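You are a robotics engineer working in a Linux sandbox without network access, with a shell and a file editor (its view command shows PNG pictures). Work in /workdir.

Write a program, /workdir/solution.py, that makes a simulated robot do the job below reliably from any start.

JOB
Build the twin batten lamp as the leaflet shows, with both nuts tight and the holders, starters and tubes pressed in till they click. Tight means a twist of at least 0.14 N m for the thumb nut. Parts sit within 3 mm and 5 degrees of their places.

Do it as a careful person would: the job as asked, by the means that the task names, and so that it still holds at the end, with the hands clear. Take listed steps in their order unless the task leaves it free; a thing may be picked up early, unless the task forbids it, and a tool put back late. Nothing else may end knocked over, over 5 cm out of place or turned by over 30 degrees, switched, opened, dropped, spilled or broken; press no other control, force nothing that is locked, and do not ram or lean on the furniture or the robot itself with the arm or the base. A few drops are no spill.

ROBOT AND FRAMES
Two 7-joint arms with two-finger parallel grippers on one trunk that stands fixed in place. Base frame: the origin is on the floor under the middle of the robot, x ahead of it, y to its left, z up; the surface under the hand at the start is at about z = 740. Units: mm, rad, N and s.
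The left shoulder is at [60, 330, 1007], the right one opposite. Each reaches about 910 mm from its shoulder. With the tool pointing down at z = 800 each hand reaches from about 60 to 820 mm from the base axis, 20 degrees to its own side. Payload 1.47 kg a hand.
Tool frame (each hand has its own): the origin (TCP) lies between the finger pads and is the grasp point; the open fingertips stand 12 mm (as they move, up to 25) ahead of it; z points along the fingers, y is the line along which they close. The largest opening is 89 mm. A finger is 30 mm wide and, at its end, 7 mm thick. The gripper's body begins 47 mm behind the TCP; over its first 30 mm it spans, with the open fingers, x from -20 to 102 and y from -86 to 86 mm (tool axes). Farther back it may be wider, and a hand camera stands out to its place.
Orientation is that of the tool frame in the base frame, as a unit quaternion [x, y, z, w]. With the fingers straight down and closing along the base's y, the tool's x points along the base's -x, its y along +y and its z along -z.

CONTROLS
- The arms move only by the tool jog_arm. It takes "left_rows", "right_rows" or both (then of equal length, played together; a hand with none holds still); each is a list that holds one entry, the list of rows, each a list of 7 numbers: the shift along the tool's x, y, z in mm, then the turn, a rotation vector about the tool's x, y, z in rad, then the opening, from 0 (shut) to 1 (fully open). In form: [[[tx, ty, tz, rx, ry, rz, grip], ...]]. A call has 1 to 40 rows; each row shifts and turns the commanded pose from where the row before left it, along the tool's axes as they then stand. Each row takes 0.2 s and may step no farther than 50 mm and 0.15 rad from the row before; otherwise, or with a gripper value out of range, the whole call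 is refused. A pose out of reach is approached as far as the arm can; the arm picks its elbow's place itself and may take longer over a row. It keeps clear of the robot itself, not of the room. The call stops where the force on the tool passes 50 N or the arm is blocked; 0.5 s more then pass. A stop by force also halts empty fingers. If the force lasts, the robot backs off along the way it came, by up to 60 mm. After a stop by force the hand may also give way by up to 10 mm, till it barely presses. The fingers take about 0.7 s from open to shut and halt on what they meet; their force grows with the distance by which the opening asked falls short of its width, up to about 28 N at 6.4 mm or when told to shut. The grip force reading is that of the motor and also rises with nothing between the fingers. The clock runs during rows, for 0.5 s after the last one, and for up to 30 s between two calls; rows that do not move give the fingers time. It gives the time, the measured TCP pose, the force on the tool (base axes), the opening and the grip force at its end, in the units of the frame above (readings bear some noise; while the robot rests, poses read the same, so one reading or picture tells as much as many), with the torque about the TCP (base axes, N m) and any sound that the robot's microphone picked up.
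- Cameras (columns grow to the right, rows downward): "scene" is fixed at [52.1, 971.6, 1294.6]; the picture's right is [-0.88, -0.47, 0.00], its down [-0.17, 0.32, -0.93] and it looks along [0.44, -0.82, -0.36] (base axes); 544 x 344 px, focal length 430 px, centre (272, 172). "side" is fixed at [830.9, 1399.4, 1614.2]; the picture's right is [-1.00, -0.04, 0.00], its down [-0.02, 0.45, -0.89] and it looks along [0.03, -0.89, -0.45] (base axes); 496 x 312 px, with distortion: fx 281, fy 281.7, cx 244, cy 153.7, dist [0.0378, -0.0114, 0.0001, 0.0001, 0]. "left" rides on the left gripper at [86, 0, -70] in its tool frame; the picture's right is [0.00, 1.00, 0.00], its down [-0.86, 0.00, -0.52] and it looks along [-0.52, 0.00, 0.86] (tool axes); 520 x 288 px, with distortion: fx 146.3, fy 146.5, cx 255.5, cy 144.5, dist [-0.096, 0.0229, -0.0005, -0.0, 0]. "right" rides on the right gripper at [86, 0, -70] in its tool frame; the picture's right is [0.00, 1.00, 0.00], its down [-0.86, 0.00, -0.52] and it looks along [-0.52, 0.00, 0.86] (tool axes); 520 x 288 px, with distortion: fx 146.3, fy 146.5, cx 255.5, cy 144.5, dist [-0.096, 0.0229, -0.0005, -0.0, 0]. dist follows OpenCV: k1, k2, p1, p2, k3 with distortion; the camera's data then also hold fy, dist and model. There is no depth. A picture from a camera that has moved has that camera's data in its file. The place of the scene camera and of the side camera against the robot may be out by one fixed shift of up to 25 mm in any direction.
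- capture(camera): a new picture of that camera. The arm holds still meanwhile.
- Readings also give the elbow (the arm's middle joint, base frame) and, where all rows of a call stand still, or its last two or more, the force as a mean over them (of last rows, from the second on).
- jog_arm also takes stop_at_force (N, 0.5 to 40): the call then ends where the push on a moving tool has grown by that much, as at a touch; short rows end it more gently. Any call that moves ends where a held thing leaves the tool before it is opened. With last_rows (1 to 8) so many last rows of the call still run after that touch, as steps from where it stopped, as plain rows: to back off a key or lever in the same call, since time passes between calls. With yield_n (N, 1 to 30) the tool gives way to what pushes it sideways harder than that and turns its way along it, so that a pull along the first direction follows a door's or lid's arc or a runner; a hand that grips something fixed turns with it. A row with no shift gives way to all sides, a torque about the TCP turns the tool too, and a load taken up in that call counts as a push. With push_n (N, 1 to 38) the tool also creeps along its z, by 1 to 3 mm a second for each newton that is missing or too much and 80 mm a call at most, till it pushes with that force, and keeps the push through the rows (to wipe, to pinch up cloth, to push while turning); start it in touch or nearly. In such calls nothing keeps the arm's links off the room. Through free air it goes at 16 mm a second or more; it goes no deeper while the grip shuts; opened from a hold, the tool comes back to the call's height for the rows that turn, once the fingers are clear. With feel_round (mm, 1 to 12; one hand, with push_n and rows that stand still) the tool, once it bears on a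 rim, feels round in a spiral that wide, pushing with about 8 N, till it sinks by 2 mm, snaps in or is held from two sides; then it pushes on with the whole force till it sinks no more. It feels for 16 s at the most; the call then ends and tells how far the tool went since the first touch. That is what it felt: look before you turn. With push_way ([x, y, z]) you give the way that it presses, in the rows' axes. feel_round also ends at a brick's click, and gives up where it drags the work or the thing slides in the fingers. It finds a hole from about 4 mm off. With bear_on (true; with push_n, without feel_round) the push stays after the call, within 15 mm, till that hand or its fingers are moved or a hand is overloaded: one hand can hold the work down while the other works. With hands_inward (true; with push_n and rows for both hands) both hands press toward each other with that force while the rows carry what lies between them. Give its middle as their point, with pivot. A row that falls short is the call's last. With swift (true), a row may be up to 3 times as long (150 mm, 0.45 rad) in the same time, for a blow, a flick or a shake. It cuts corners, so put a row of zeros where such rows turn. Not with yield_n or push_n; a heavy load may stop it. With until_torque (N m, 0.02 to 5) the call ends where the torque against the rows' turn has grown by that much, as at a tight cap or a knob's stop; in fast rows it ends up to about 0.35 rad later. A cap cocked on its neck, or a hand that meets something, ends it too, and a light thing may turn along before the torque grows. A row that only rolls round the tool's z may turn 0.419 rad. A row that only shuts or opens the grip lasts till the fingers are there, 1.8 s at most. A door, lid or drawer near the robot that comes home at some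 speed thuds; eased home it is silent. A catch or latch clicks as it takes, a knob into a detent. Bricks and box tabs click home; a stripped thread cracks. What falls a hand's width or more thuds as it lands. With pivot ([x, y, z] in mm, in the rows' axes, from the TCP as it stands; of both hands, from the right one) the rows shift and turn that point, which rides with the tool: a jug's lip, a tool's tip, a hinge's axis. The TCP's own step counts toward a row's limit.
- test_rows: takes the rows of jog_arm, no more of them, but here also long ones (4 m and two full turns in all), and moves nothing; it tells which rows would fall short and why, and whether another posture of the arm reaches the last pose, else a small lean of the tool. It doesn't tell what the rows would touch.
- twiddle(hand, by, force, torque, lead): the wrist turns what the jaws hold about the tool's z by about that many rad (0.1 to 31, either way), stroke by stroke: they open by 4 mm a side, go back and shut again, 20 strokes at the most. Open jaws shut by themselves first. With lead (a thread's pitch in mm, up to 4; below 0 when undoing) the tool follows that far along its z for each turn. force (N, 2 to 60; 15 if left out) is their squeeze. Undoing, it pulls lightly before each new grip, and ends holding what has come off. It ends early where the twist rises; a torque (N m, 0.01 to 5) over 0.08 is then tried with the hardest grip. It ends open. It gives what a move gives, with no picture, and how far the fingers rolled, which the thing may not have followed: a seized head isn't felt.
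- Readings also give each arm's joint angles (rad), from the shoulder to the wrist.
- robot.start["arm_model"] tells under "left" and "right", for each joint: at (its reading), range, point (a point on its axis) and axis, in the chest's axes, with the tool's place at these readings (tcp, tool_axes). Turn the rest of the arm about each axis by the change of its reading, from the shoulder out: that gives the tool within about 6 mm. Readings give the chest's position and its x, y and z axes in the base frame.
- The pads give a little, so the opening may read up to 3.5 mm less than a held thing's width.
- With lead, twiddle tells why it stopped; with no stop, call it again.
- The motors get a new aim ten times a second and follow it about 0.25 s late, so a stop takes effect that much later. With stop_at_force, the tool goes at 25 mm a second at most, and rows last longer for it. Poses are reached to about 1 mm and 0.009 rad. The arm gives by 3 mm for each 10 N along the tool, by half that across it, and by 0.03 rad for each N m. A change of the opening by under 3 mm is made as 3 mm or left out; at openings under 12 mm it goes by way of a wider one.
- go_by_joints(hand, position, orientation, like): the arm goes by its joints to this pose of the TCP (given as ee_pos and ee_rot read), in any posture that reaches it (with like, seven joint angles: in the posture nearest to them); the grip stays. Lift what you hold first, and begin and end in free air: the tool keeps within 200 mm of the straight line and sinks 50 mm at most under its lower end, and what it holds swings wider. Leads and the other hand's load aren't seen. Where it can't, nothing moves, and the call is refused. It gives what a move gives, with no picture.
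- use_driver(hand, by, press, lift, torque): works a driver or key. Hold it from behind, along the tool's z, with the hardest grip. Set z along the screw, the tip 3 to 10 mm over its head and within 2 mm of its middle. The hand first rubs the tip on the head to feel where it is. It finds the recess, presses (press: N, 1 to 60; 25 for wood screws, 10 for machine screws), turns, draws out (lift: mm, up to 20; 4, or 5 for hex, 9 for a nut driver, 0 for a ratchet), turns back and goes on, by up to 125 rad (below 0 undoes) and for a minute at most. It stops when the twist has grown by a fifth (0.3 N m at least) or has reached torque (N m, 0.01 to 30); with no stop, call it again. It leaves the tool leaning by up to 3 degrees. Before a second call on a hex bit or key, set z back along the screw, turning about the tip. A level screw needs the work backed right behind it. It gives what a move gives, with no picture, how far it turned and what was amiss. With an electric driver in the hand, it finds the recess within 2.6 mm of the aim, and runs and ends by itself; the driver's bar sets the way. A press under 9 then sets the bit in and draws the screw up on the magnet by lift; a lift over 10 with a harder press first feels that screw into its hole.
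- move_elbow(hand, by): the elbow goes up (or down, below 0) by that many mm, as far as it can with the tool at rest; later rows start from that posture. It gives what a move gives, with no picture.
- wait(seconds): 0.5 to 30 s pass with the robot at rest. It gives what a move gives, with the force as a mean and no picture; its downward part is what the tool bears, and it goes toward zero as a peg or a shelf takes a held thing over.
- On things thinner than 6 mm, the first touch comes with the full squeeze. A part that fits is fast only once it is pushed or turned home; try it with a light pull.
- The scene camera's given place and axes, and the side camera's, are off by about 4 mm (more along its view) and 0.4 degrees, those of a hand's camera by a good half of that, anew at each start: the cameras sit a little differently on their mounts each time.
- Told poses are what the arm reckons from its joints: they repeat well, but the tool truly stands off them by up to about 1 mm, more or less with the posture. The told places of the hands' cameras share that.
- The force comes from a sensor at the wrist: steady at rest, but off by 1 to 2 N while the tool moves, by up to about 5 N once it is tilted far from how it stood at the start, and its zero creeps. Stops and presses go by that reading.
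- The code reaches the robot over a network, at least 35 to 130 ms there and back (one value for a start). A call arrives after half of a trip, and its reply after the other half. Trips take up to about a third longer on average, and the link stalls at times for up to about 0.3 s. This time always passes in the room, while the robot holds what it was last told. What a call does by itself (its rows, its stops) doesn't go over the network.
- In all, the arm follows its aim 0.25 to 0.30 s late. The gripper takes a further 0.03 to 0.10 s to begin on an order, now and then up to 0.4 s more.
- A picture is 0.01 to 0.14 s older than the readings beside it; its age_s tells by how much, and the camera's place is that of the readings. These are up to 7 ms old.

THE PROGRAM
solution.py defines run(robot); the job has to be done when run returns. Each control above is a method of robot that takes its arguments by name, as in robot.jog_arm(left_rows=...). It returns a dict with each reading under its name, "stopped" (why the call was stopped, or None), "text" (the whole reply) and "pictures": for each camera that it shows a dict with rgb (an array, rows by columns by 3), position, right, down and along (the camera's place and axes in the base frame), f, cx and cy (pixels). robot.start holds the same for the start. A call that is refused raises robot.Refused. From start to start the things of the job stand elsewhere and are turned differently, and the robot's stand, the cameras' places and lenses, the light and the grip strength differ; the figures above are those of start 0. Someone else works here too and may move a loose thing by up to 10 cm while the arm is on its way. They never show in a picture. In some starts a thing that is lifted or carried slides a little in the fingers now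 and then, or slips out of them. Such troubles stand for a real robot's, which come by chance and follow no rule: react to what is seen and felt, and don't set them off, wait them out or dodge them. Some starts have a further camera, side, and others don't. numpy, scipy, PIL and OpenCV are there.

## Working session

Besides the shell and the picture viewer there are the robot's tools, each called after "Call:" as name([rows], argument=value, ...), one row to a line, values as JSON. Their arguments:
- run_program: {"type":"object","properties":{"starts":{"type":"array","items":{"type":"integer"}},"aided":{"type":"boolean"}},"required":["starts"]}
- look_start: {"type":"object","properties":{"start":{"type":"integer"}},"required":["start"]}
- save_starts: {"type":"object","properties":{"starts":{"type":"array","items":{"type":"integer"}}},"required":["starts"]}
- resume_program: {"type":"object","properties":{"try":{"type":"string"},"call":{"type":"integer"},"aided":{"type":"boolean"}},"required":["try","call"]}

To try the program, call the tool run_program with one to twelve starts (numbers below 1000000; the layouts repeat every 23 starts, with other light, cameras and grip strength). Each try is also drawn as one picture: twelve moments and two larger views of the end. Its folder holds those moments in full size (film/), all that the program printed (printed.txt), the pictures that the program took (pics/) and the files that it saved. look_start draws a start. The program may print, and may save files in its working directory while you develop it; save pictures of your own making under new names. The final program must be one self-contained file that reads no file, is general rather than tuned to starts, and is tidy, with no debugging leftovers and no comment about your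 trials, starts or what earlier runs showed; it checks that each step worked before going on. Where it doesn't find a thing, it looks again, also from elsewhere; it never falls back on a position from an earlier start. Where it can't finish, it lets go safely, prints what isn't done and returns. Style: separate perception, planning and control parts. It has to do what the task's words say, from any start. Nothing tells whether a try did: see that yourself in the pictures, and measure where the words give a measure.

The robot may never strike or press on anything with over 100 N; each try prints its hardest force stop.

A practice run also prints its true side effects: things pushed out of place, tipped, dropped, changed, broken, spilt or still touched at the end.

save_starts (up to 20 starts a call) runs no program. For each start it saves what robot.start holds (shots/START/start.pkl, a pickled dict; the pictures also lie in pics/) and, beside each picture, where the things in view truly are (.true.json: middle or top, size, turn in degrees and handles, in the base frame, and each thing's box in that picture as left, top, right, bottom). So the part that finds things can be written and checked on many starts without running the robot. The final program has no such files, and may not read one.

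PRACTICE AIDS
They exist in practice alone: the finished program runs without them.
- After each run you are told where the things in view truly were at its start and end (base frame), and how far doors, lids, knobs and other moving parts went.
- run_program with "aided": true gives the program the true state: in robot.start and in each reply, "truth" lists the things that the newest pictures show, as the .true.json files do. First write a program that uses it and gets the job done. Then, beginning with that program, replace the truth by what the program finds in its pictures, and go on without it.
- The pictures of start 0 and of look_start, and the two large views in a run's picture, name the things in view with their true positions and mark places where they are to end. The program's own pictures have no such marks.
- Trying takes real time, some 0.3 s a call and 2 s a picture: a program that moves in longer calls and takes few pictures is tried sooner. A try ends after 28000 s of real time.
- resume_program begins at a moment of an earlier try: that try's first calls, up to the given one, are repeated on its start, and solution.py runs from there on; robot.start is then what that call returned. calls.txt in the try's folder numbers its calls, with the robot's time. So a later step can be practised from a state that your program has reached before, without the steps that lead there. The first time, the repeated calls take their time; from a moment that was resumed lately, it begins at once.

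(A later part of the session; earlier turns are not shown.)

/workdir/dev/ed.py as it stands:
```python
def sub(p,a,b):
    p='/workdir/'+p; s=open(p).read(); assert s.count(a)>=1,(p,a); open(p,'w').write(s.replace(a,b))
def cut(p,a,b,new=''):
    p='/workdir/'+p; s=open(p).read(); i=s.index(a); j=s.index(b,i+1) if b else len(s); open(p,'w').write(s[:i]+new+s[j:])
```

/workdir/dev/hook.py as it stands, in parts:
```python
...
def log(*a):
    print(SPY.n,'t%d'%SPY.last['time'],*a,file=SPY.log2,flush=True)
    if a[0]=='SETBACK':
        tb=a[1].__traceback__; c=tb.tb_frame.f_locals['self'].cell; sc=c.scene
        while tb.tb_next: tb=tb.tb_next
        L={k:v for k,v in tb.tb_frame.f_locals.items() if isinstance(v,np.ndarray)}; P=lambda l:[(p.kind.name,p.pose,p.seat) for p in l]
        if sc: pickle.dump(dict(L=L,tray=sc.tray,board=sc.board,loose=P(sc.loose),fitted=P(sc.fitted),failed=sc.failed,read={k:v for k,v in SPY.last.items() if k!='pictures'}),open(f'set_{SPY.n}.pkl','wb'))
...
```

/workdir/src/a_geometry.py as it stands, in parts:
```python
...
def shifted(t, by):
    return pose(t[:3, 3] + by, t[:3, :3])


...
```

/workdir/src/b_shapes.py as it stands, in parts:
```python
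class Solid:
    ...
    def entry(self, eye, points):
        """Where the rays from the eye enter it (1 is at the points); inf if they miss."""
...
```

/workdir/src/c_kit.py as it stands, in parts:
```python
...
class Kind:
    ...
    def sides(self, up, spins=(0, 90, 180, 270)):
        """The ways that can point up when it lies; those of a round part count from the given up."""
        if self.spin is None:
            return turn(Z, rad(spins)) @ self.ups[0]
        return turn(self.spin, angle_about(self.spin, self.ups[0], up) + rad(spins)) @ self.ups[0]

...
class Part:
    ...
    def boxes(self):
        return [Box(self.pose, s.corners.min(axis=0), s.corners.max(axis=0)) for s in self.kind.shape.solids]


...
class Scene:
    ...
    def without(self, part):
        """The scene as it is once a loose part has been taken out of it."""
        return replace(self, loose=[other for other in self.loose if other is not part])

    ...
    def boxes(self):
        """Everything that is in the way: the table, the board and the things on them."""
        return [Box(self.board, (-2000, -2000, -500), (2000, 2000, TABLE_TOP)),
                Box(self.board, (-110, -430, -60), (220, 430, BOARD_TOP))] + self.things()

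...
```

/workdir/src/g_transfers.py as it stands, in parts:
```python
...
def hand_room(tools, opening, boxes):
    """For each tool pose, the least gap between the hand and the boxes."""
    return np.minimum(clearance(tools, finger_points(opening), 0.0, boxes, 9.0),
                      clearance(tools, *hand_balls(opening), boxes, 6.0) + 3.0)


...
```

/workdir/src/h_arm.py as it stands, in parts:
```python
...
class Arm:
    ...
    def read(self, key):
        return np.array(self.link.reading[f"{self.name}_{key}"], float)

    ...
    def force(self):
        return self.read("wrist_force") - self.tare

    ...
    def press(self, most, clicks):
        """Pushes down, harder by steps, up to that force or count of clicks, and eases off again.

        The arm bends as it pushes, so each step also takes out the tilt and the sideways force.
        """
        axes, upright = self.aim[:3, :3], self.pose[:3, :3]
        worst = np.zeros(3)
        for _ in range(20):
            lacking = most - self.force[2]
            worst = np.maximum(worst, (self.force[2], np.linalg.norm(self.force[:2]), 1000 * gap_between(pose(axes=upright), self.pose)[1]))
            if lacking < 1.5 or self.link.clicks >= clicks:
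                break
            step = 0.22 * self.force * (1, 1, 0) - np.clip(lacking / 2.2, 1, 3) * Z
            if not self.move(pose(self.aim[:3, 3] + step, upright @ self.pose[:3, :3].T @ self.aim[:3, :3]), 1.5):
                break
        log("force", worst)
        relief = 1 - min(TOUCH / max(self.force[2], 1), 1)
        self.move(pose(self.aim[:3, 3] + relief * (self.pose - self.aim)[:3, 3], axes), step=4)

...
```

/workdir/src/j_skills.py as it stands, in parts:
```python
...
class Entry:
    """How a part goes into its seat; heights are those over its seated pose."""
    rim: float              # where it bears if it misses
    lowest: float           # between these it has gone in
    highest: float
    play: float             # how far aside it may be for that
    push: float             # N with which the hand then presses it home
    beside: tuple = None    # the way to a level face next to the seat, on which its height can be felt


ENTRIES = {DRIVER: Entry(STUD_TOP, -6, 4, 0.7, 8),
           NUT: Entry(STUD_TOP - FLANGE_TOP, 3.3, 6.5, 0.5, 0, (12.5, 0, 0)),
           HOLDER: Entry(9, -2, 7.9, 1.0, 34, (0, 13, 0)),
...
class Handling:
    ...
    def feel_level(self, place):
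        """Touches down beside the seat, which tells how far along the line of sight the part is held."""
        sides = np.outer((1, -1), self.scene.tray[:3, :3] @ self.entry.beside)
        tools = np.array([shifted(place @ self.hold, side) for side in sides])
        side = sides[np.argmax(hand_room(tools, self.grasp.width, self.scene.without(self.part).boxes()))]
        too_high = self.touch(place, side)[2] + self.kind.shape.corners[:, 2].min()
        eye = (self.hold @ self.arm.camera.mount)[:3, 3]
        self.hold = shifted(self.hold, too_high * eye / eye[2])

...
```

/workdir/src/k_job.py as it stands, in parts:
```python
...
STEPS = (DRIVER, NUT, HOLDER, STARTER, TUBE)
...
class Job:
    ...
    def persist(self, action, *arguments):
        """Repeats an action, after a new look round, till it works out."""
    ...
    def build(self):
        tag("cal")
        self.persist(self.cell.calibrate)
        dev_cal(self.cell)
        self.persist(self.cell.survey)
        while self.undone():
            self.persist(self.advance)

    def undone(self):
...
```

View /tmp/a.png

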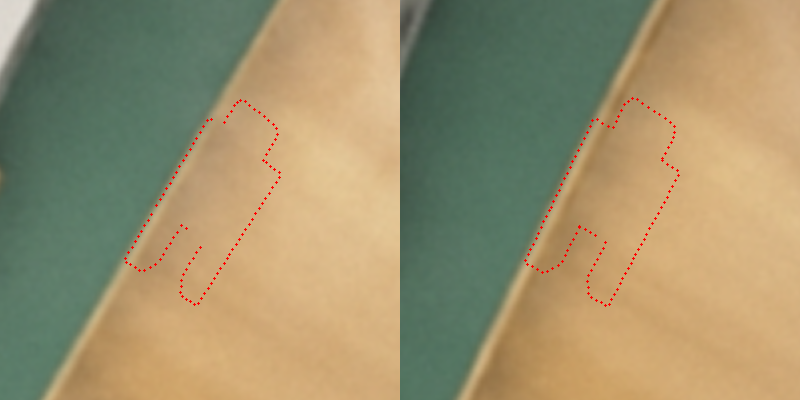

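```bash
cd /workdir; grep -E "^(20[1-9]|21[0-9]|22[0-2]) " runs/019_start47/log.txt | cut -c1-170; sed -n '208,221p' runs/019_start47/spy.txt | cut -c1-150; echo; grep -E "^(21[7-9]|2[23][0-9]) " runs/019_start46/log.txt | cut -c1-170;  sed -n '226,238p' runs/019_start46/spy.txt | cut -c1-150
```

```text
201 t603 tube holder near [ 493. -163.  760.] seen with score 0.94 False
201 t603 == tube holder left (-46.0, 153.0, 0) 24 42 [ 493.78 -163.28  759.98]
204 t612 pre 0.78 [-0.23 -1.43  0.05]
212 t626 gauge 0.71 [-0.1   0.03  0.1   1.17 -0.1   0.29] None
215 t629 tray 0.91 [-0.01  0.35 -0.23  0.  ]
217 t634 touch [ 0.05 13.    0.  ] [-0.18 13.23  7.04]
220 t638 touch [0. 0. 0.] [ 0.08 -0.6   9.78]
208 go_b l 619.8 rt1080 [478.4, -25.2, 840.7] F [-0.1, 1.5, -0.3] w 24.0 {'dq': 0.02, 'q': [0.963, 0.344, -0.353, 2.068, 0.721, 0.66, 1.388]} 
209 go_b l 621.7 rt1083 [486.9, 31.8, 811.8] F [0.2, 1.9, 0.5] w 24.0 {'dq': 0.01, 'q': [0.529, 0.37, -0.072, 2.093, 0.805, 0.752, 0.452]} 
210 go_b l 623.7 rt1086 [490.9, 85.0, 834.1] F [0.0, 3.0, 0.6] w 24.0 {'dq': 0.01, 'q': [0.063, 0.34, 0.202, 2.128, 0.887, 0.923, -0.644]} 
211 go_b l 626.4 rt1089 [555.0, 166.1, 861.9] F [-0.9, 5.3, 0.6] w 24.0 {'dq': 0.01, 'q': [-0.62, 0.562, 0.606, 2.042, 1.035, 1.066, -2.381]} 
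212 capture left
213 jog_ l 627.5 rt1091 [549.5, 188.6, 861.6] F [-0.8, 5.1, 0.8] w 24.0  
214 jog_ l 629.9 rt1094 [549.9, 188.4, 821.2] F [-0.9, 5.2, 0.9] w 24.0 {'stop_at_force': 6} 
215 capture left
216 jog_ l 631.6 rt1096 [549.5, 201.8, 821.1] F [-1.0, 5.2, 0.7] w 24.0  
217 jog_ l 634.6 rt1100 [549.4, 201.9, 809.2] F [-0.7, 5.2, 1.3] w 24.0 {'stop_at_force': 4.0} ["stopped in row 12 (left hand): the force on the tool 
218 jog_ l 635.4 rt1101 [549.4, 201.7, 812.7] F [-0.9, 5.2, 0.9] w 24.0  
219 jog_ l 637.0 rt1104 [549.7, 187.7, 813.3] F [-0.9, 5.1, 0.9] w 24.0  
220 jog_ l 638.7 rt1107 [549.7, 187.4, 809.9] F [-0.7, 4.8, 0.4] w 24.0 {'stop_at_force': 4.0} ["stopped in row 6 (left hand): the force on the tool c
221 jog_ l 639.5 rt1109 [549.0, 188.3, 813.6] F [-1.0, 5.1, 0.8] w 24.0  

217 t632 tube holder near [ 441. -358.  761.] seen with score 0.92 False
217 t632 == tube holder right (-46.0, -153.0, 0) 24 42 [ 441.1  -357.87  759.53]
220 t644 pre 0.77 [0.67 2.58 0.11]
226 t654 gauge 0.82 [ 0.19  0.85  0.11 -0.66  0.09 -0.83] None
229 t658 tray 0.96 [-0.34 -0.08  0.38 -0.01]
231 t663 touch [  0.03 -13.     0.  ] [ -0.4  -12.4    5.68]
234 t667 touch [0. 0. 0.] [-0.01  0.23  8.68]
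237 t671 touch [ 0.21 -1.34  0.  ] [ 0.29 -0.07  8.38]
226 capture right
227 jog_ r 656.1 rt1132 [499.8, -112.1, 861.8] F [-0.4, -0.1, -0.9] w 24.1  
228 jog_ r 658.5 rt1135 [499.8, -111.7, 821.0] F [0.1, 0.2, -0.4] w 24.1 {'stop_at_force': 6} 
229 capture right
230 jog_ r 660.2 rt1137 [498.1, -124.4, 820.2] F [-0.2, 0.2, -0.7] w 24.1  
231 jog_ r 663.5 rt1142 [498.3, -124.3, 807.9] F [-0.2, 0.3, 0.1] w 24.1 {'stop_at_force': 4.0} ["stopped in row 14 (right hand): the force on the too
232 jog_ r 664.5 rt1144 [498.2, -124.0, 812.5] F [-0.4, 0.1, -0.7] w 24.1  
233 jog_ r 666.1 rt1146 [498.6, -110.4, 812.1] F [0.1, 0.3, -0.6] w 24.1  
234 jog_ r 667.9 rt1150 [498.5, -110.8, 807.6] F [-0.2, 0.3, -0.7] w 24.1 {'stop_at_force': 4.0} ["stopped in row 6 (right hand): the force on the too
235 jog_ r 668.9 rt1152 [497.7, -109.8, 812.0] F [-0.3, 0.0, -0.8] w 24.1  
236 jog_ r 669.7 rt1154 [498.6, -111.8, 811.8] F [-0.2, 0.2, -0.9] w 24.1  
237 jog_ r 671.5 rt1157 [498.8, -111.1, 807.3] F [-0.1, 0.6, -1.0] w 24.1 {'stop_at_force': 4.0} ["stopped in row 6 (right hand): the force on the too
238 jog_ r 672.8 rt1160 [498.1, -111.1, 806.7] F [-1.0, -0.4, 4.2] w 24.1  
```

```bash
cd /workdir; python3 - <<'E'
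import glob,re,numpy as np
num=lambda s:[float(x) for x in re.findall(r'-?\d+\.?\d*',s)]
R={'outer':[],'inner':[]}
for f in sorted(glob.glob('runs/01[689]_*/log.txt')):
    kind=None; ref=None
    for l in open(f):
        m=re.search(r'== (.*) (left|right) (None|\(.*?\)) (\d+)',l)
        if m: kind=m[1]; seat=eval(m[3]); w=m[4]
        if kind=='tube holder' and ' touch ' in l:
            v=num(l.split('touch')[1])
            if abs(v[1])>8: ref=('outer' if v[1]*seat[1]>0 else 'inner',v[5])
            elif ref: R[ref[0]].append((round(v[5],1),ref[1])); ref=None
for k,v in R.items(): print(k,len(v),sorted(v)[-14:], np.median(v,axis=0))
E
```

```text
outer 87 [(9.1, 11.99), (9.8, 7.04), (12.7, 8.79), (13.2, 3.07), (13.3, 3.33), (13.3, 5.07), (13.3, 8.7), (13.5, 8.48), (13.6, 4.42), (13.6, 4.58), (13.6, 8.85), (13.7, 3.86), (13.8, 4.09), (13.8, 9.42)] [7.4  8.93]
inner 46 [(7.4, 8.86), (7.4, 9.32), (7.7, 8.36), (7.8, 7.83), (7.8, 10.17), (7.9, 8.26), (8.3, 9.86), (8.5, 11.09), (8.6, 7.56), (8.6, 8.32), (8.6, 10.89), (8.6, 11.4), (8.8, 8.51), (8.9, 10.0)] [7.05 9.57]
```

```bash
cd /workdir; python3 - <<'E'
exec(open('/workdir/dev/ed.py').read())
sub('src/j_skills.py','''        sides = np.outer((1, -1), self.scene.tray[:3, :3] @ self.entry.beside)
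        tools = np.array([shifted(place @ self.hold, side) for side in sides])
        side = sides[np.argmax(hand_room(tools, self.grasp.width, self.scene.without(self.part).boxes()))]
''','''        outward = self.scene.tray[:3, 1] * np.copysign(self.entry.beside, self.seat[1])
        tools = np.array([shifted(place @ self.hold, side) for side in (-outward, outward)])
        inner, outer = hand_room(tools, self.grasp.width, self.scene.without(self.part).boxes())
        side = -outward if inner >= min(outer, 3) else outward
''')
sub('src/j_skills.py','''    rim: float              # where it bears if it misses
    lowest: float           # between these it has gone in
    highest: float
    play: float             # how far aside it may be for that
    push: float             # N with which the hand then presses it home
    beside: tuple = None    # the way to a level face next to the seat, on which its height can be felt
''','''    rim: float             # where it bears if it misses
    lowest: float          # between these it has gone in
    highest: float
    play: float            # how far aside it may be for that
    push: float            # N with which the hand then presses it home
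    beside: float = 0.0    # how far along the tray there is a level face on which its height can be felt
''')
sub('src/j_skills.py','3.3, 6.5, 0.5, 0, (12.5, 0, 0))','3.3, 6.5, 0.5, 0, (12.5, 0, 0))')
E
grep -n "beside" src/*.py
```

```text
src/j_skills.py:18:    beside: float = 0.0    # how far along the tray there is a level face on which its height can be felt
src/j_skills.py:135:        ways = plain - place[:3, 3] + 60 * sight / sight[2] if self.entry.beside else []
src/j_skills.py:170:        """Touches down beside the seat, which tells how far along the line of sight the part is held."""
src/j_skills.py:171:        outward = self.scene.tray[:3, 1] * np.copysign(self.entry.beside, self.seat[1])
src/j_skills.py:182:        if entry.beside:
```

```bash
cd /workdir; python3 - <<'E'
exec(open('/workdir/dev/ed.py').read())
sub('src/j_skills.py','''    rim: float             # where it bears if it misses
    lowest: float          # between these it has gone in
    highest: float
    play: float            # how far aside it may be for that
    push: float            # N with which the hand then presses it home
    beside: float = 0.0    # how far along the tray there is a level face on which its height can be felt
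''','''    rim: float              # where it bears if it misses
    lowest: float           # between these it has gone in
    highest: float
    play: float             # how far aside it may be for that
    push: float             # N with which the hand then presses it home
    beside: tuple = None    # the way to a level face next to the seat, on which its height can be felt
''')
sub('src/j_skills.py','outward = self.scene.tray[:3, 1] * np.copysign(self.entry.beside, self.seat[1])','outward = self.scene.tray[:3, :3] @ np.copysign(self.entry.beside, self.seat)')
sub('src/h_arm.py','''"""Pushes down, harder by steps, up to that force or count of clicks, and eases off again.''','''"""Pushes down by steps, up to that force or a little past that count of clicks, and eases off.''')
sub('src/h_arm.py','''            lacking = most - self.force[2]
''','''            if self.link.clicks >= clicks:
                most = min(most, self.force[2] + 4)
            lacking = most - self.force[2]
''')
sub('src/h_arm.py','if lacking < 1.5 or self.link.clicks >= clicks:','if lacking < 1.5:')
sub('src/k_job.py','''        self.persist(self.cell.survey)
''','''        self.persist(self.cell.survey)
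        if any(map(self.cell.scene.missing, STEPS)):
            self.persist(self.cell.survey)
''')
E
sh dev/x.sh; python3 dev/lint.py; sed -n '108,132p' src/h_arm.py
```

```text
unused ['__doc__'] []
    def lower(self, depth, step=1.2):
        """Sinks from free air by that much at most, till it touches; tells whether it did."""
        self.tare = self.read("wrist_force")
        return not self.shift(-depth * Z, step, TOUCH)

    def press(self, most, clicks):
        """Pushes down by steps, up to that force or a little past that count of clicks, and eases off.

        The arm bends as it pushes, so each step also takes out the tilt and the sideways force.
        """
        axes, upright = self.aim[:3, :3], self.pose[:3, :3]
        worst = np.zeros(3)
        for _ in range(20):
            if self.link.clicks >= clicks:
                most = min(most, self.force[2] + 4)
            lacking = most - self.force[2]
            worst = np.maximum(worst, (self.force[2], np.linalg.norm(self.force[:2]), 1000 * gap_between(pose(axes=upright), self.pose)[1]))
            if lacking < 1.5:
                break
            step = 0.22 * self.force * (1, 1, 0) - np.clip(lacking / 2.2, 1, 3) * Z
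            if not self.move(pose(self.aim[:3, 3] + step, upright @ self.pose[:3, :3].T @ self.aim[:3, :3]), 1.5):
                break
        log("force", worst)
        relief = 1 - min(TOUCH / max(self.force[2], 1), 1)
        self.move(pose(self.aim[:3, 3] + relief * (self.pose - self.aim)[:3, 3], axes), step=4)
```

Call:
run_program(starts=[58,59,60,61,62,63,64,65,66,67,68,78], aided=false)

```text
start 58: the program ran to its end; ended at 1927 s after 821 calls; force stops 0; side effects: none; picture: runs/020_start58/film.png
truly, at the start (base frame, mm): lamp driver middle [497.0, 354.0, 767.0], turned 140.0 degrees; thumb nut middle [688.0, 300.0, 763.0], turned 19.0 degrees; thumb nut middle [599.0, 229.0, 763.0], turned -178.0 degrees; tube holder middle [423.0, -83.0, 756.0], turned -180.0 degrees; tube holder middle [404.0, -252.0, 747.0], turned -74.0 degrees; tube holder middle [545.0, -468.0, 761.0], turned -62.0 degrees; tube holder middle [538.0, -336.0, 761.0], turned 70.0 degrees; starter middle [687.0, -276.0, 764.0], turned -156.0 degrees; starter middle [622.0, -287.0, 764.0], turned 107.0 degrees; light tube middle [668.0, -40.0, 770.0], turned -90.0 degrees; light tube middle [720.0, -40.0, 770.0], turned -90.0 degrees; batten tray middle [545.0, -40.0, 767.0], turned -90.0 degrees; batten kit board middle [600.0, -40.0, 755.0], turned -90.0 degrees
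truly, at the end (base frame, mm): lamp driver middle [546.0, -39.0, 781.0], turned 90.0 degrees; thumb nut middle [546.0, -94.0, 790.0], turned -175.0 degrees; thumb nut middle [545.0, 14.0, 790.0], turned 36.0 degrees; tube holder middle [592.0, 113.0, 783.0], turned 90.0 degrees; tube holder middle [500.0, 113.0, 783.0], turned 90.0 degrees; tube holder middle [592.0, -193.0, 783.0], turned -90.0 degrees; tube holder middle [500.0, -193.0, 783.0], turned 90.0 degrees; starter middle [545.0, 72.0, 781.0], turned -89.0 degrees; starter middle [546.0, -152.0, 781.0], turned 90.0 degrees; light tube middle [500.0, -40.0, 795.0], turned 90.0 degrees; light tube middle [592.0, -39.0, 795.0], turned -90.0 degrees
Fitted: lamp driver.
Fitted: thumb nut.
Fitted: thumb nut.
Fitted: tube holder.
Fitted: tube holder.
Fitted: tube holder.
Setback: the right arm was stopped: stopped (right hand): the held thing left the tool; the commanded pose is now the measured one.
Fitted: tube holder.
Setback: the starter is not where it was.
Setback: the right arm has no clear path.
Setback: the starter sits badly in the fingers.
Fitted: starter.
Fitted: starter.
Fitted: light tube.
Fitted: light tube.
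The lamp is built.

start 59: the program ran to its end; ended at 1320 s after 590 calls; force stops 0; side effects: none; picture: runs/020_start59/film.png
truly, at the start (base frame, mm): lamp driver middle [486.0, 317.0, 767.0], turned -132.0 degrees; thumb nut middle [564.0, 291.0, 763.0], turned 179.0 degrees; thumb nut middle [594.0, 416.0, 763.0], turned 146.0 degrees; tube holder middle [409.0, 59.0, 747.0], turned -20.0 degrees; tube holder middle [535.0, -243.0, 761.0], turned 78.0 degrees; tube holder middle [443.0, -29.0, 761.0], turned -144.0 degrees; tube holder middle [423.0, -373.0, 755.0], turned -153.0 degrees; starter middle [640.0, -200.0, 764.0], turned 153.0 degrees; starter middle [552.0, -328.0, 764.0], turned 175.0 degrees; light tube middle [668.0, 60.0, 770.0], turned -90.0 degrees; light tube middle [720.0, 60.0, 770.0], turned -90.0 degrees; batten tray middle [545.0, 60.0, 767.0], turned -90.0 degrees; batten kit board middle [600.0, 60.0, 755.0], turned -90.0 degrees
truly, at the end (base frame, mm): lamp driver middle [545.0, 59.0, 781.0], turned -90.0 degrees; thumb nut middle [546.0, 114.0, 790.0], turned 97.0 degrees; thumb nut middle [546.0, 6.0, 790.0], turned -113.0 degrees; tube holder middle [592.0, -93.0, 783.0], turned -90.0 degrees; tube holder middle [592.0, 213.0, 782.0], turned 90.0 degrees; tube holder middle [500.0, 213.0, 782.0], turned 90.0 degrees; tube holder middle [500.0, -93.0, 782.0], turned -90.0 degrees; starter middle [546.0, -53.0, 781.0], turned 90.0 degrees; starter middle [546.0, 172.0, 781.0], turned -88.0 degrees; light tube middle [592.0, 60.0, 795.0], turned -90.0 degrees; light tube middle [500.0, 60.0, 795.0], turned -90.0 degrees
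Fitted: lamp driver.
Fitted: thumb nut.
Fitted: thumb nut.
Fitted: tube holder.
Setback: the tube holder is not where it was.
Fitted: tube holder.
Fitted: tube holder.
Fitted: tube holder.
Fitted: starter.
Fitted: starter.
Fitted: light tube.
Fitted: light tube.
The lamp is built.

start 60: the program ran to its end; ended at 1236 s after 537 calls; force stops 0; side effects: none; picture: runs/020_start60/film.png
truly, at the start (base frame, mm): lamp driver middle [467.0, 301.0, 764.0], turned -31.0 degrees; thumb nut middle [603.0, 285.0, 763.0], turned 116.0 degrees; thumb nut middle [656.0, 403.0, 763.0], turned -173.0 degrees; tube holder middle [458.0, -7.0, 747.0], turned -38.0 degrees; tube holder middle [475.0, -250.0, 757.0], turned -180.0 degrees; tube holder middle [456.0, -62.0, 747.0], turned -170.0 degrees; tube holder middle [503.0, -325.0, 761.0], turned 80.0 degrees; starter middle [630.0, -191.0, 764.0], turned 165.0 degrees; starter middle [681.0, -244.0, 764.0], turned 109.0 degrees; light tube middle [718.0, 10.0, 770.0], turned -90.0 degrees; light tube middle [770.0, 10.0, 770.0], turned -90.0 degrees; batten tray middle [595.0, 10.0, 767.0], turned -90.0 degrees; batten kit board middle [650.0, 10.0, 755.0], turned -90.0 degrees
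truly, at the end (base frame, mm): lamp driver middle [596.0, 9.0, 781.0], turned 90.0 degrees; thumb nut middle [596.0, 64.0, 790.0], turned 107.0 degrees; thumb nut middle [596.0, -44.0, 790.0], turned -172.0 degrees; tube holder middle [550.0, 163.0, 782.0], turned 90.0 degrees; tube holder middle [642.0, 163.0, 783.0], turned 87.0 degrees; tube holder middle [642.0, -143.0, 783.0], turned -90.0 degrees; tube holder middle [550.0, -143.0, 783.0], turned -90.0 degrees; starter middle [596.0, 122.0, 781.0], turned -87.0 degrees; starter middle [596.0, -102.0, 781.0], turned 91.0 degrees; light tube middle [550.0, 10.0, 795.0], turned 90.0 degrees; light tube middle [642.0, 10.0, 795.0], turned -90.0 degrees
Fitted: lamp driver.
Fitted: thumb nut.
Fitted: thumb nut.
Fitted: tube holder.
Fitted: tube holder.
Fitted: tube holder.
Fitted: tube holder.
Fitted: starter.
Fitted: starter.
Fitted: light tube.
Fitted: light tube.
The lamp is built.

start 61: the program ran to its end; ended at 1551 s after 695 calls; force stops 0; side effects: none; picture: runs/020_start61/film.png
truly, at the start (base frame, mm): lamp driver middle [514.0, 426.0, 767.0], turned -75.0 degrees; thumb nut middle [727.0, 294.0, 763.0], turned 8.0 degrees; thumb nut middle [679.0, 385.0, 763.0], turned -139.0 degrees; tube holder middle [541.0, -258.0, 761.0], turned 110.0 degrees; tube holder middle [428.0, -207.0, 758.0], turned -180.0 degrees; tube holder middle [463.0, -163.0, 761.0], turned -102.0 degrees; tube holder middle [440.0, -325.0, 761.0], turned 140.0 degrees; starter middle [572.0, -297.0, 764.0], turned 20.0 degrees; starter middle [575.0, -148.0, 764.0], turned 77.0 degrees; light tube middle [668.0, 60.0, 770.0], turned -90.0 degrees; light tube middle [720.0, 60.0, 770.0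], turned -90.0 degrees; batten tray middle [545.0, 60.0, 767.0], turned -90.0 degrees; batten kit board middle [600.0, 60.0, 755.0], turned -90.0 degrees
truly, at the end (base frame, mm): lamp driver middle [546.0, 59.0, 781.0], turned -90.0 degrees; thumb nut middle [546.0, 113.0, 790.0], turned 26.0 degrees; thumb nut middle [546.0, 5.0, 790.0], turned -130.0 degrees; tube holder middle [592.0, -94.0, 783.0], turned -90.0 degrees; tube holder middle [500.0, 212.0, 782.0], turned 90.0 degrees; tube holder middle [592.0, 212.0, 783.0], turned 90.0 degrees; tube holder middle [500.0, -94.0, 783.0], turned -91.0 degrees; starter middle [545.0, -53.0, 781.0], turned 88.0 degrees; starter middle [546.0, 171.0, 781.0], turned 90.0 degrees; light tube middle [592.0, 59.0, 795.0], turned -90.0 degrees; light tube middle [500.0, 59.0, 795.0], turned -90.0 degrees
Setback: the left hand lost its part.
Fitted: lamp driver.
Fitted: thumb nut.
Fitted: thumb nut.
Fitted: tube holder.
Fitted: tube holder.
Fitted: tube holder.
Fitted: tube holder.
Setback: the starter sits badly in the fingers.
Fitted: starter.
Fitted: starter.
Fitted: light tube.
Fitted: light tube.
The lamp is built.

start 62: the program ran to its end; ended at 1292 s after 571 calls; force stops 0; side effects: none; picture: runs/020_start62/film.png
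truly, at the start (base frame, mm): lamp driver middle [564.0, 406.0, 767.0], turned -176.0 degrees; thumb nut middle [647.0, 515.0, 763.0], turned -168.0 degrees; thumb nut middle [747.0, 495.0, 763.0], turned -116.0 degrees; tube holder middle [503.0, -86.0, 747.0], turned 157.0 degrees; tube holder middle [566.0, -168.0, 761.0], turned -96.0 degrees; tube holder middle [542.0, -26.0, 761.0], turned -113.0 degrees; tube holder middle [512.0, -216.0, 747.0], turned 36.0 degrees; starter middle [763.0, -180.0, 764.0], turned -128.0 degrees; starter middle [687.0, -236.0, 764.0], turned -2.0 degrees; light tube middle [768.0, 110.0, 770.0], turned -90.0 degrees; light tube middle [820.0, 110.0, 770.0], turned -90.0 degrees; batten tray middle [645.0, 110.0, 767.0], turned -90.0 degrees
truly, at the end (base frame, mm): lamp driver middle [647.0, 110.0, 781.0], turned -90.0 degrees; thumb nut middle [646.0, 164.0, 790.0], turned 68.0 degrees; thumb nut middle [646.0, 56.0, 790.0], turned -170.0 degrees; tube holder middle [692.0, 263.0, 782.0], turned 90.0 degrees; tube holder middle [692.0, -43.0, 783.0], turned -91.0 degrees; tube holder middle [600.0, 263.0, 783.0], turned 90.0 degrees; tube holder middle [600.0, -43.0, 783.0], turned -91.0 degrees; starter middle [646.0, 222.0, 781.0], turned 89.0 degrees; starter middle [646.0, -2.0, 781.0], turned -91.0 degrees; light tube middle [600.0, 110.0, 795.0], turned -90.0 degrees; light tube middle [692.0, 110.0, 795.0], turned 90.0 degrees
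Fitted: lamp driver.
Fitted: thumb nut.
Fitted: thumb nut.
Fitted: tube holder.
Fitted: tube holder.
Fitted: tube holder.
Fitted: tube holder.
Fitted: starter.
Setback: the fingers missed the starter.
Fitted: starter.
Fitted: light tube.
Fitted: light tube.
The lamp is built.

start 63: the program ran to its end; ended at 1155 s after 559 calls; force stops 0; side effects: none; picture: runs/020_start63/film.png
truly, at the start (base frame, mm): lamp driver middle [418.0, 437.0, 764.0], turned -40.0 degrees; thumb nut middle [641.0, 365.0, 764.0], turned -95.0 degrees; thumb nut middle [701.0, 365.0, 764.0], turned 143.0 degrees; tube holder middle [411.0, 55.0, 747.0], turned 1.0 degrees; tube holder middle [469.0, -177.0, 761.0], turned -80.0 degrees; tube holder middle [398.0, -189.0, 747.0], turned -141.0 degrees; tube holder middle [459.0, -296.0, 761.0], turned 140.0 degrees; starter middle [623.0, -200.0, 765.0], turned 94.0 degrees; starter middle [694.0, -195.0, 765.0], turned 173.0 degrees; light tube middle [668.0, 110.0, 770.0], turned -90.0 degrees; light tube middle [720.0, 110.0, 770.0], turned -90.0 degrees; batten tray middle [545.0, 110.0, 767.0], turned -90.0 degrees; batten kit board middle [600.0, 110.0, 755.0], turned -90.0 degrees
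truly, at the end (base frame, mm): lamp driver middle [546.0, 111.0, 781.0], turned -90.0 degrees; thumb nut middle [546.0, 164.0, 790.0], turned 52.0 degrees; thumb nut middle [546.0, 56.0, 790.0], turned -109.0 degrees; tube holder middle [500.0, 263.0, 782.0], turned 90.0 degrees; tube holder middle [592.0, -43.0, 783.0], turned -90.0 degrees; tube holder middle [592.0, 263.0, 782.0], turned 90.0 degrees; tube holder middle [500.0, -43.0, 783.0], turned -91.0 degrees; starter middle [546.0, 222.0, 781.0], turned -88.0 degrees; starter middle [545.0, -2.0, 781.0], turned -91.0 degrees; light tube middle [500.0, 110.0, 795.0], turned -90.0 degrees; light tube middle [592.0, 110.0, 795.0], turned -90.0 degrees
Fitted: lamp driver.
Fitted: thumb nut.
Fitted: thumb nut.
Fitted: tube holder.
Fitted: tube holder.
Fitted: tube holder.
Fitted: tube holder.
Fitted: starter.
Fitted: starter.
Fitted: light tube.
Fitted: light tube.
The lamp is built.

start 64: the program ran to its end; ended at 1532 s after 669 calls; force stops 0; side effects: none; picture: runs/020_start64/film.png
truly, at the start (base frame, mm): lamp driver middle [544.0, 403.0, 767.0], turned 14.0 degrees; thumb nut middle [752.0, 306.0, 764.0], turned -174.0 degrees; thumb nut middle [687.0, 383.0, 764.0], turned -143.0 degrees; tube holder middle [496.0, -89.0, 761.0], turned -157.0 degrees; tube holder middle [464.0, -247.0, 753.0], turned -165.0 degrees; tube holder middle [457.0, -154.0, 747.0], turned -99.0 degrees; tube holder middle [491.0, -192.0, 761.0], turned -157.0 degrees; starter middle [668.0, -212.0, 765.0], turned 150.0 degrees; starter middle [664.0, -341.0, 765.0], turned -156.0 degrees; light tube middle [718.0, 10.0, 770.0], turned -90.0 degrees; light tube middle [770.0, 10.0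, 770.0], turned -90.0 degrees; batten tray middle [595.0, 10.0, 767.0], turned -90.0 degrees; batten kit board middle [650.0, 10.0, 755.0], turned -90.0 degrees
truly, at the end (base frame, mm): lamp driver middle [596.0, 10.0, 781.0], turned -90.0 degrees; thumb nut middle [595.0, -44.0, 790.0], turned -127.0 degrees; thumb nut middle [595.0, 64.0, 790.0], turned 54.0 degrees; tube holder middle [550.0, 163.0, 782.0], turned 90.0 degrees; tube holder middle [642.0, 163.0, 783.0], turned 89.0 degrees; tube holder middle [641.0, -143.0, 783.0], turned -91.0 degrees; tube holder middle [549.0, -143.0, 783.0], turned -90.0 degrees; starter middle [595.0, -102.0, 781.0], turned -88.0 degrees; starter middle [596.0, 122.0, 781.0], turned -90.0 degrees; light tube middle [549.0, 10.0, 795.0], turned -90.0 degrees; light tube middle [641.0, 10.0, 795.0], turned -90.0 degrees
Fitted: lamp driver.
Fitted: thumb nut.
Fitted: thumb nut.
Fitted: tube holder.
Fitted: tube holder.
Fitted: tube holder.
Fitted: tube holder.
Fitted: starter.
Fitted: starter.
Fitted: light tube.
Setback: the light tube sits badly in the fingers.
Fitted: light tube.
The lamp is built.

start 65: the program ran to its end; ended at 1228 s after 569 calls; force stops 0; side effects: none; picture: runs/020_start65/film.png
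truly, at the start (base frame, mm): lamp driver middle [507.0, 135.0, 762.0], turned 56.0 degrees; thumb nut middle [751.0, 294.0, 763.0], turned 52.0 degrees; thumb nut middle [708.0, 370.0, 763.0], turned 124.0 degrees; tube holder middle [549.0, -312.0, 761.0], turned -157.0 degrees; tube holder middle [516.0, -84.0, 753.0], turned -157.0 degrees; tube holder middle [570.0, -373.0, 761.0], turned 87.0 degrees; tube holder middle [546.0, -137.0, 761.0], turned -160.0 degrees; starter middle [750.0, -353.0, 764.0], turned 137.0 degrees; starter middle [683.0, -213.0, 764.0], turned 92.0 degrees; light tube middle [768.0, 10.0, 770.0], turned -90.0 degrees; light tube middle [820.0, 10.0, 770.0], turned -90.0 degrees; batten tray middle [645.0, 10.0, 767.0], turned -90.0 degrees; batten kit board middle [700.0, 10.0, 755.0], turned -90.0 degrees
truly, at the end (base frame, mm): lamp driver middle [647.0, 10.0, 781.0], turned -90.0 degrees; thumb nut middle [646.0, 64.0, 790.0], turned 104.0 degrees; thumb nut middle [646.0, -44.0, 790.0], turned -175.0 degrees; tube holder middle [692.0, -143.0, 783.0], turned -91.0 degrees; tube holder middle [600.0, 163.0, 782.0], turned 90.0 degrees; tube holder middle [600.0, -143.0, 783.0], turned -91.0 degrees; tube holder middle [692.0, 163.0, 782.0], turned 90.0 degrees; starter middle [646.0, 122.0, 781.0], turned -90.0 degrees; starter middle [646.0, -102.0, 781.0], turned -93.0 degrees; light tube middle [600.0, 10.0, 795.0], turned -90.0 degrees; light tube middle [692.0, 10.0, 795.0], turned -90.0 degrees
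Fitted: lamp driver.
Fitted: thumb nut.
Fitted: thumb nut.
Fitted: tube holder.
Fitted: tube holder.
Fitted: tube holder.
Fitted: tube holder.
Fitted: starter.
Fitted: starter.
Fitted: light tube.
Fitted: light tube.
The lamp is built.

start 66: the program ran to its end; ended at 1300 s after 564 calls; force stops 0; side effects: none; picture: runs/020_start66/film.png
truly, at the start (base frame, mm): lamp driver middle [517.0, 250.0, 767.0], turned 36.0 degrees; thumb nut middle [766.0, 249.0, 764.0], turned -139.0 degrees; thumb nut middle [654.0, 246.0, 764.0], turned 145.0 degrees; tube holder middle [461.0, -80.0, 747.0], turned -46.0 degrees; tube holder middle [456.0, -196.0, 747.0], turned -85.0 degrees; tube holder middle [581.0, -318.0, 761.0], turned -92.0 degrees; tube holder middle [511.0, -247.0, 761.0], turned -123.0 degrees; starter middle [734.0, -308.0, 765.0], turned 141.0 degrees; starter middle [651.0, -212.0, 765.0], turned 173.0 degrees; light tube middle [718.0, 10.0, 770.0], turned -90.0 degrees; light tube middle [770.0, 10.0, 770.0], turned -90.0 degrees; batten tray middle [595.0, 10.0, 767.0], turned -90.0 degrees; batten kit board middle [650.0, 10.0, 755.0], turned -90.0 degrees
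truly, at the end (base frame, mm): lamp driver middle [596.0, 8.0, 781.0], turned 90.0 degrees; thumb nut middle [596.0, -45.0, 790.0], turned -121.0 degrees; thumb nut middle [596.0, 63.0, 790.0], turned 106.0 degrees; tube holder middle [550.0, 162.0, 783.0], turned 90.0 degrees; tube holder middle [642.0, 162.0, 783.0], turned 90.0 degrees; tube holder middle [550.0, -144.0, 783.0], turned -90.0 degrees; tube holder middle [642.0, -144.0, 783.0], turned -90.0 degrees; starter middle [596.0, 121.0, 781.0], turned -90.0 degrees; starter middle [596.0, -103.0, 781.0], turned -90.0 degrees; light tube middle [550.0, 9.0, 795.0], turned -90.0 degrees; light tube middle [642.0, 9.0, 795.0], turned -90.0 degrees
Fitted: lamp driver.
Fitted: thumb nut.
Fitted: thumb nut.
Fitted: tube holder.
Fitted: tube holder.
Fitted: tube holder.
Fitted: tube holder.
Fitted: starter.
Fitted: starter.
Fitted: light tube.
Fitted: light tube.
The lamp is built.

start 67: the program ran to its end; ended at 1352 s after 608 calls; force stops 0; side effects: none; picture: runs/020_start67/film.png
truly, at the start (base frame, mm): lamp driver middle [521.0, 327.0, 767.0], turned -101.0 degrees; thumb nut middle [614.0, 473.0, 764.0], turned -56.0 degrees; thumb nut middle [639.0, 390.0, 764.0], turned 25.0 degrees; tube holder middle [509.0, -313.0, 761.0], turned -128.0 degrees; tube holder middle [593.0, -338.0, 761.0], turned -52.0 degrees; tube holder middle [455.0, -45.0, 747.0], turned 166.0 degrees; tube holder middle [500.0, -271.0, 761.0], turned -152.0 degrees; starter middle [700.0, -188.0, 765.0], turned 99.0 degrees; starter middle [748.0, -234.0, 765.0], turned -106.0 degrees; light tube middle [718.0, 60.0, 770.0], turned -90.0 degrees; light tube middle [770.0, 60.0, 770.0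], turned -90.0 degrees; batten tray middle [595.0, 60.0, 767.0], turned -90.0 degrees; batten kit board middle [650.0, 60.0, 755.0], turned -90.0 degrees
truly, at the end (base frame, mm): lamp driver middle [596.0, 59.0, 781.0], turned 90.0 degrees; thumb nut middle [596.0, 114.0, 790.0], turned 60.0 degrees; thumb nut middle [595.0, 6.0, 790.0], turned -121.0 degrees; tube holder middle [642.0, -93.0, 783.0], turned -90.0 degrees; tube holder middle [549.0, -93.0, 783.0], turned -90.0 degrees; tube holder middle [550.0, 213.0, 782.0], turned 90.0 degrees; tube holder middle [642.0, 213.0, 782.0], turned 90.0 degrees; starter middle [595.0, -52.0, 781.0], turned -88.0 degrees; starter middle [596.0, 172.0, 781.0], turned 89.0 degrees; light tube middle [549.0, 60.0, 795.0], turned -90.0 degrees; light tube middle [641.0, 60.0, 795.0], turned -90.0 degrees
Fitted: lamp driver.
Fitted: thumb nut.
Fitted: thumb nut.
Fitted: tube holder.
Fitted: tube holder.
Fitted: tube holder.
Fitted: tube holder.
Fitted: starter.
Setback: the starter sits badly in the fingers.
Fitted: starter.
Fitted: light tube.
Fitted: light tube.
The lamp is built.

start 68: the program ran to its end; ended at 1519 s after 670 calls; force stops 0; side effects: none; picture: runs/020_start68/film.png
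truly, at the start (base frame, mm): lamp driver middle [486.0, 346.0, 767.0], turned -73.0 degrees; thumb nut middle [674.0, 248.0, 764.0], turned -127.0 degrees; thumb nut middle [598.0, 436.0, 762.0], turned 131.0 degrees; tube holder middle [492.0, -77.0, 761.0], turned 170.0 degrees; tube holder middle [515.0, -396.0, 761.0], turned -95.0 degrees; tube holder middle [456.0, -283.0, 747.0], turned -53.0 degrees; tube holder middle [463.0, -204.0, 747.0], turned -105.0 degrees; starter middle [621.0, -203.0, 765.0], turned -170.0 degrees; starter middle [686.0, -332.0, 765.0], turned 174.0 degrees; light tube middle [718.0, 10.0, 770.0], turned -90.0 degrees; light tube middle [770.0, 10.0, 770.0], turned -90.0 degrees; batten tray middle [595.0, 10.0, 767.0], turned -90.0 degrees; batten kit board middle [650.0, 10.0, 755.0], turned -90.0 degrees
truly, at the end (base frame, mm): lamp driver middle [596.0, 11.0, 781.0], turned -90.0 degrees; thumb nut middle [596.0, 64.0, 790.0], turned 104.0 degrees; thumb nut middle [596.0, -44.0, 790.0], turned -128.0 degrees; tube holder middle [550.0, -143.0, 782.0], turned -90.0 degrees; tube holder middle [642.0, 163.0, 783.0], turned 90.0 degrees; tube holder middle [550.0, 163.0, 783.0], turned 90.0 degrees; tube holder middle [642.0, -143.0, 782.0], turned -90.0 degrees; starter middle [596.0, 122.0, 781.0], turned -90.0 degrees; starter middle [596.0, -102.0, 781.0], turned 89.0 degrees; light tube middle [550.0, 10.0, 795.0], turned -90.0 degrees; light tube middle [642.0, 10.0, 795.0], turned -90.0 degrees
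Fitted: lamp driver.
Fitted: thumb nut.
Fitted: thumb nut.
Fitted: tube holder.
Fitted: tube holder.
Fitted: tube holder.
Fitted: tube holder.
Setback: the starter sits badly in the fingers.
Fitted: starter.
Fitted: starter.
Fitted: light tube.
Fitted: light tube.
The lamp is built.

start 78: the program ran to its end; ended at 1306 s after 604 calls; force stops 0; side effects: none; picture: runs/020_start78/film.png
truly, at the start (base frame, mm): lamp driver middle [556.0, 326.0, 767.0], turned -105.0 degrees; thumb nut middle [730.0, 292.0, 763.0], turned 6.0 degrees; thumb nut middle [647.0, 254.0, 763.0], turned -172.0 degrees; tube holder middle [497.0, -117.0, 761.0], turned -163.0 degrees; tube holder middle [459.0, -185.0, 752.0], turned -179.0 degrees; tube holder middle [525.0, -412.0, 761.0], turned -141.0 degrees; tube holder middle [467.0, -235.0, 747.0], turned -75.0 degrees; starter middle [736.0, -306.0, 764.0], turned -139.0 degrees; starter middle [596.0, -365.0, 764.0], turned 77.0 degrees; light tube middle [718.0, 10.0, 770.0], turned -90.0 degrees; light tube middle [770.0, 10.0, 770.0], turned -90.0 degrees; batten tray middle [595.0, 10.0, 767.0], turned -90.0 degrees
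truly, at the end (base frame, mm): lamp driver middle [596.0, 9.0, 781.0], turned -90.0 degrees; thumb nut middle [596.0, -44.0, 790.0], turned -132.0 degrees; thumb nut middle [596.0, 64.0, 790.0], turned 82.0 degrees; tube holder middle [642.0, 163.0, 783.0], turned 90.0 degrees; tube holder middle [550.0, 163.0, 783.0], turned 91.0 degrees; tube holder middle [550.0, -143.0, 783.0], turned -90.0 degrees; tube holder middle [642.0, -143.0, 782.0], turned -90.0 degrees; starter middle [596.0, -102.0, 781.0], turned 90.0 degrees; starter middle [596.0, 122.0, 781.0], turned -89.0 degrees; light tube middle [550.0, 10.0, 795.0], turned 90.0 degrees; light tube middle [642.0, 10.0, 795.0], turned -90.0 degrees
Fitted: lamp driver.
Fitted: thumb nut.
Fitted: thumb nut.
Fitted: tube holder.
Fitted: tube holder.
Fitted: tube holder.
Fitted: tube holder.
Fitted: starter.
Fitted: starter.
Fitted: light tube.
Fitted: light tube.
The lamp is built.
```

```bash
cd /workdir; python3 dev/sm.py 020 > /tmp/sm020.txt; grep -v "^ !" /tmp/sm020.txt | awk '/^#/{s=$2; next} (gsub(/\|/,"|")>2 || /SETBA|SOUND| H[+-]|block|tray/){print s,$0}' | cut -c1-420; echo; grep star /tmp/sm020.txt | grep -v "relay\|#" | cut -c1-150
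```

```text
020_start58 344 hold r  p0.75 !354:SETBA tool; the commanded pose is now the measured one !371:follo 0.83 [0.48 0.38 0.14]
020_start58 406 hold r  p0.75 g0.68(0.2,1,0) ref8.4 (0.1 0.3|7.5) F22/3 P+-0.1 c0.57 !441:SETBA the starter is not where it was !456:follo 0.87 [0.25 0.36 0.04]
020_start58 523 star r  !524:SETBA the right arm has no clear path !541:follo 0.84 [0.47 0.75 0.13]
020_start58 551 star l  p0.68 g0.80(2.0,2,7) !564:room -1.431067213206802 laid2.4 !574:SETBA the starter sits badly in the fingers !592:follo 0.85 [0.44 0.12 0.25]
020_start59 242 hold l  p0.06 !246:SETBA the tube holder is not where it was !263:follo 0.9 [-0.5   0.38  0.12]
020_start59 483 star l  p0.75 g0.78(0.1,0,-15) ref7.9 (-0.0 -0.6|1.4) !517:SOUND heard: pop F38/8 P--1.4 c0.67
020_start61 86 driv l  p0.85 !94:SETBA the left hand lost its part !110:follo 0.91 [-0.05 -0.11 -0.14]
020_start61 437 star l  p0.57 g0.80(0.2,0,4) !450:room -0.4526706281472812 laid0.4 !460:SETBA the starter sits badly in the fingers !476:follo 0.88 [-0.27  0.   -0.31]
020_start61 526 star l  p0.60 g0.79(0.7,0,-17) ref6.8 (0.3 -0.5|1.6) !549:SOUND heard: pop F21/9 P-1.5 c0.69 F20/5 H+0.4 c0.64
020_start62 437 star l relay p0.80 !443:SETBA the fingers missed the starter !460:follo 0.81 [0.3  0.3  0.65]
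020_start63 441 star l  p0.46 g0.85(1.3,0,-0) ref8.0 (0.6 0.1|2.0) F30/5 P-1.7 c0.66 F24/4 H+0.7 c0.58
020_start64 435 star r  p0.74 g0.68(0.7,0,-2) ref8.3 (0.5 -0.5|8.3) (-0.8 0.3|8.2) (0.7 0.8|8.4) (-1.0 -1.1|7.3) F10/4>(-0.9 -1.3|1.6) F29/4 P+0.3 c0.73
020_start64 505 star r  p0.51 g0.75(0.4,0,-13) ref8.2 (0.3 0.4|1.3) F30/6 P-1.3 c0.70 F27/6 H+0.9 c0.61
020_start64 601 tube l  p0.85 g0.16(0.6,1,-1) !609:room 6.819156084357897 laid29.4 !615:SETBA the light tube sits badly in the fingers !632:follo 0.77 [-0.02 -0.45 -0.57]
020_start65 445 star r  p0.69 g0.69(1.2,1,-19) ref7.2 (-0.1 -0.6|4.4) F30/5 P-4.1 c0.69 F31/6 H+0.7 c0.59
020_start67 453 star r  p0.57 g0.89(0.1,0,-12) !465:room -4.753008012580265 laid0.1 !473:SETBA the starter sits badly in the fingers !487:follo 0.84 [ 0.09  0.38 -0.26]
020_start68 112 nut l  p0.71 g0.79(0.1,1,-0) ref0.1 (0.4 1.1|8.9) (0.2 1.1|9.0) (-0.6 -0.3|4.7) F1/0 P-4.7 c0.76 tw18.9 tw18.9 tw0.2 c0.75
020_start68 418 star l  p0.78 g0.77(0.6,0,-13) !427:room -3.7734741897117434 laid0.2 !435:SETBA the starter sits badly in the fingers !454:follo 0.84 [-0.21  1.02  0.  ]
020_start78 498 tube l  p0.86 g0.78(5.8,1,-1) (-0.3 0.2|11.4) F10/3>(0.9 -0.6|9.4) (0.7 -1.0|9.6) F10/3>(0.9 -1.1|9.5) (1.1 0.7|9.4) F10/3>(1.2 0.5|9.3) (-1.0 -1.8|11.2) F10/3>(1.0 -2.0|9.5) (-1.0 0.8|10.9) F11/2>(0.5 0.3|9.2) (0.1 2.9|6.6) F24/6 P+-0.8 c0.61

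406 hold r  p0.75 g0.68(0.2,1,0) ref8.4 (0.1 0.3|7.5) F22/3 P+-0.1 c0.57 !441:SETBA the starter is not where it was !456:follo 0.87 [0.25 0.36 0.04]
523 star r  !524:SETBA the right arm has no clear path !541:follo 0.84 [0.47 0.75 0.13]
551 star l  p0.68 g0.80(2.0,2,7) !564:room -1.431067213206802 laid2.4 !574:SETBA the starter sits badly in the fingers !592:follo 0.85 [0.44 0.12 0.25
642 star l  p0.54 g0.84(0.2,0,12) ref8.3 (0.4 0.1|1.8) F20/6 P+0.5 c0.56
720 star r  p0.55 g0.84(0.3,0,-12) ref8.7 (0.7 -0.0|1.6) F26/5 P+0.4 c0.65
411 star r  p0.71 g0.75(0.4,0,-1) ref9.1 (0.7 -0.3|1.2) F19/4 P+0.0 c0.65
483 star l  p0.75 g0.78(0.1,0,-15) ref7.9 (-0.0 -0.6|1.4) !517:SOUND heard: pop F38/8 P--1.4 c0.67
372 star r  p0.34 g0.66(0.5,0,1) ref10.5 (0.3 -0.1|1.3) F25/5 P+0.2 c0.63
430 star l  p0.57 g0.80(0.5,0,2) ref8.6 (0.3 -0.3|1.4) F22/5 P+0.3 c0.64
437 star l  p0.57 g0.80(0.2,0,4) !450:room -0.4526706281472812 laid0.4 !460:SETBA the starter sits badly in the fingers !476:follo 0.88 [-0.27  0.   -
526 star l  p0.60 g0.79(0.7,0,-17) ref6.8 (0.3 -0.5|1.6) !549:SOUND heard: pop F21/9 P-1.5 c0.69 F20/5 H+0.4 c0.64
602 star l  p0.62 g0.80(0.2,0,2) ref8.4 (-0.0 -0.5|1.6) F25/5 P+0.2 c0.56
383 star r  p0.50 g0.81(0.5,0,-0) ref8.8 (0.2 0.3|1.6) F18/4 P+0.4 c0.59
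468 star l  p0.67 g0.83(0.2,0,-0) ref8.1 (0.0 -0.2|1.6) F27/5 P+0.4 c0.71
404 star r  p0.73 g0.85(0.3,0,-2) ref9.3 (0.1 0.6|1.5) F19/5 P+0.4 c0.73
441 star l  p0.46 g0.85(1.3,0,-0) ref8.0 (0.6 0.1|2.0) F30/5 P-1.7 c0.66 F24/4 H+0.7 c0.58
435 star r  p0.74 g0.68(0.7,0,-2) ref8.3 (0.5 -0.5|8.3) (-0.8 0.3|8.2) (0.7 0.8|8.4) (-1.0 -1.1|7.3) F10/4>(-0.9 -1.3|1.6) F29/4 P+0.3 c0.73
505 star r  p0.51 g0.75(0.4,0,-13) ref8.2 (0.3 0.4|1.3) F30/6 P-1.3 c0.70 F27/6 H+0.9 c0.61
386 star r  p0.71 g0.80(0.6,0,6) ref8.5 (0.3 -0.3|1.4) F23/6 P+0.3 c0.65
445 star r  p0.69 g0.69(1.2,1,-19) ref7.2 (-0.1 -0.6|4.4) F30/5 P-4.1 c0.69 F31/6 H+0.7 c0.59
404 star r  p0.75 g0.88(1.0,1,-5) ref10.6 (-0.1 0.7|2.5) F20/7 P+0.2 c0.52
463 star r  p0.57 g0.68(0.7,0,-3) ref6.5 (0.4 -0.3|1.5) F29/4 P+0.4 c0.62
413 star r  p0.72 g0.70(0.4,0,-3) ref7.2 (-0.1 -0.3|1.6) F22/5 P+0.5 c0.68
453 star r  p0.57 g0.89(0.1,0,-12) !465:room -4.753008012580265 laid0.1 !473:SETBA the starter sits badly in the fingers !487:follo 0.84 [ 0.09  0.38 
511 star l  p0.56 g0.85(0.3,0,-2) ref8.2 (-0.1 -0.0|1.5) F19/5 P+0.2 c0.65
418 star l  p0.78 g0.77(0.6,0,-13) !427:room -3.7734741897117434 laid0.2 !435:SETBA the starter sits badly in the fingers !454:follo 0.84 [-0.21  1.02
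505 star l  p0.45 g0.79(1.1,0,-1) ref8.6 (-0.2 0.3|1.5) F22/5 P+0.4 c0.63
566 star r  p0.70 g0.75(0.5,0,-4) ref8.5 (0.4 0.1|1.5) F23/5 P+0.3 c0.59
397 star r  p0.53 g0.74(0.5,0,-1) ref11.1 (0.2 0.0|1.6) F29/6 P+0.3 c0.55
458 star l  p0.57 g0.84(0.6,1,-16) ref8.0 (-0.6 0.2|1.3) F19/5 P+-0.1 c0.54
```

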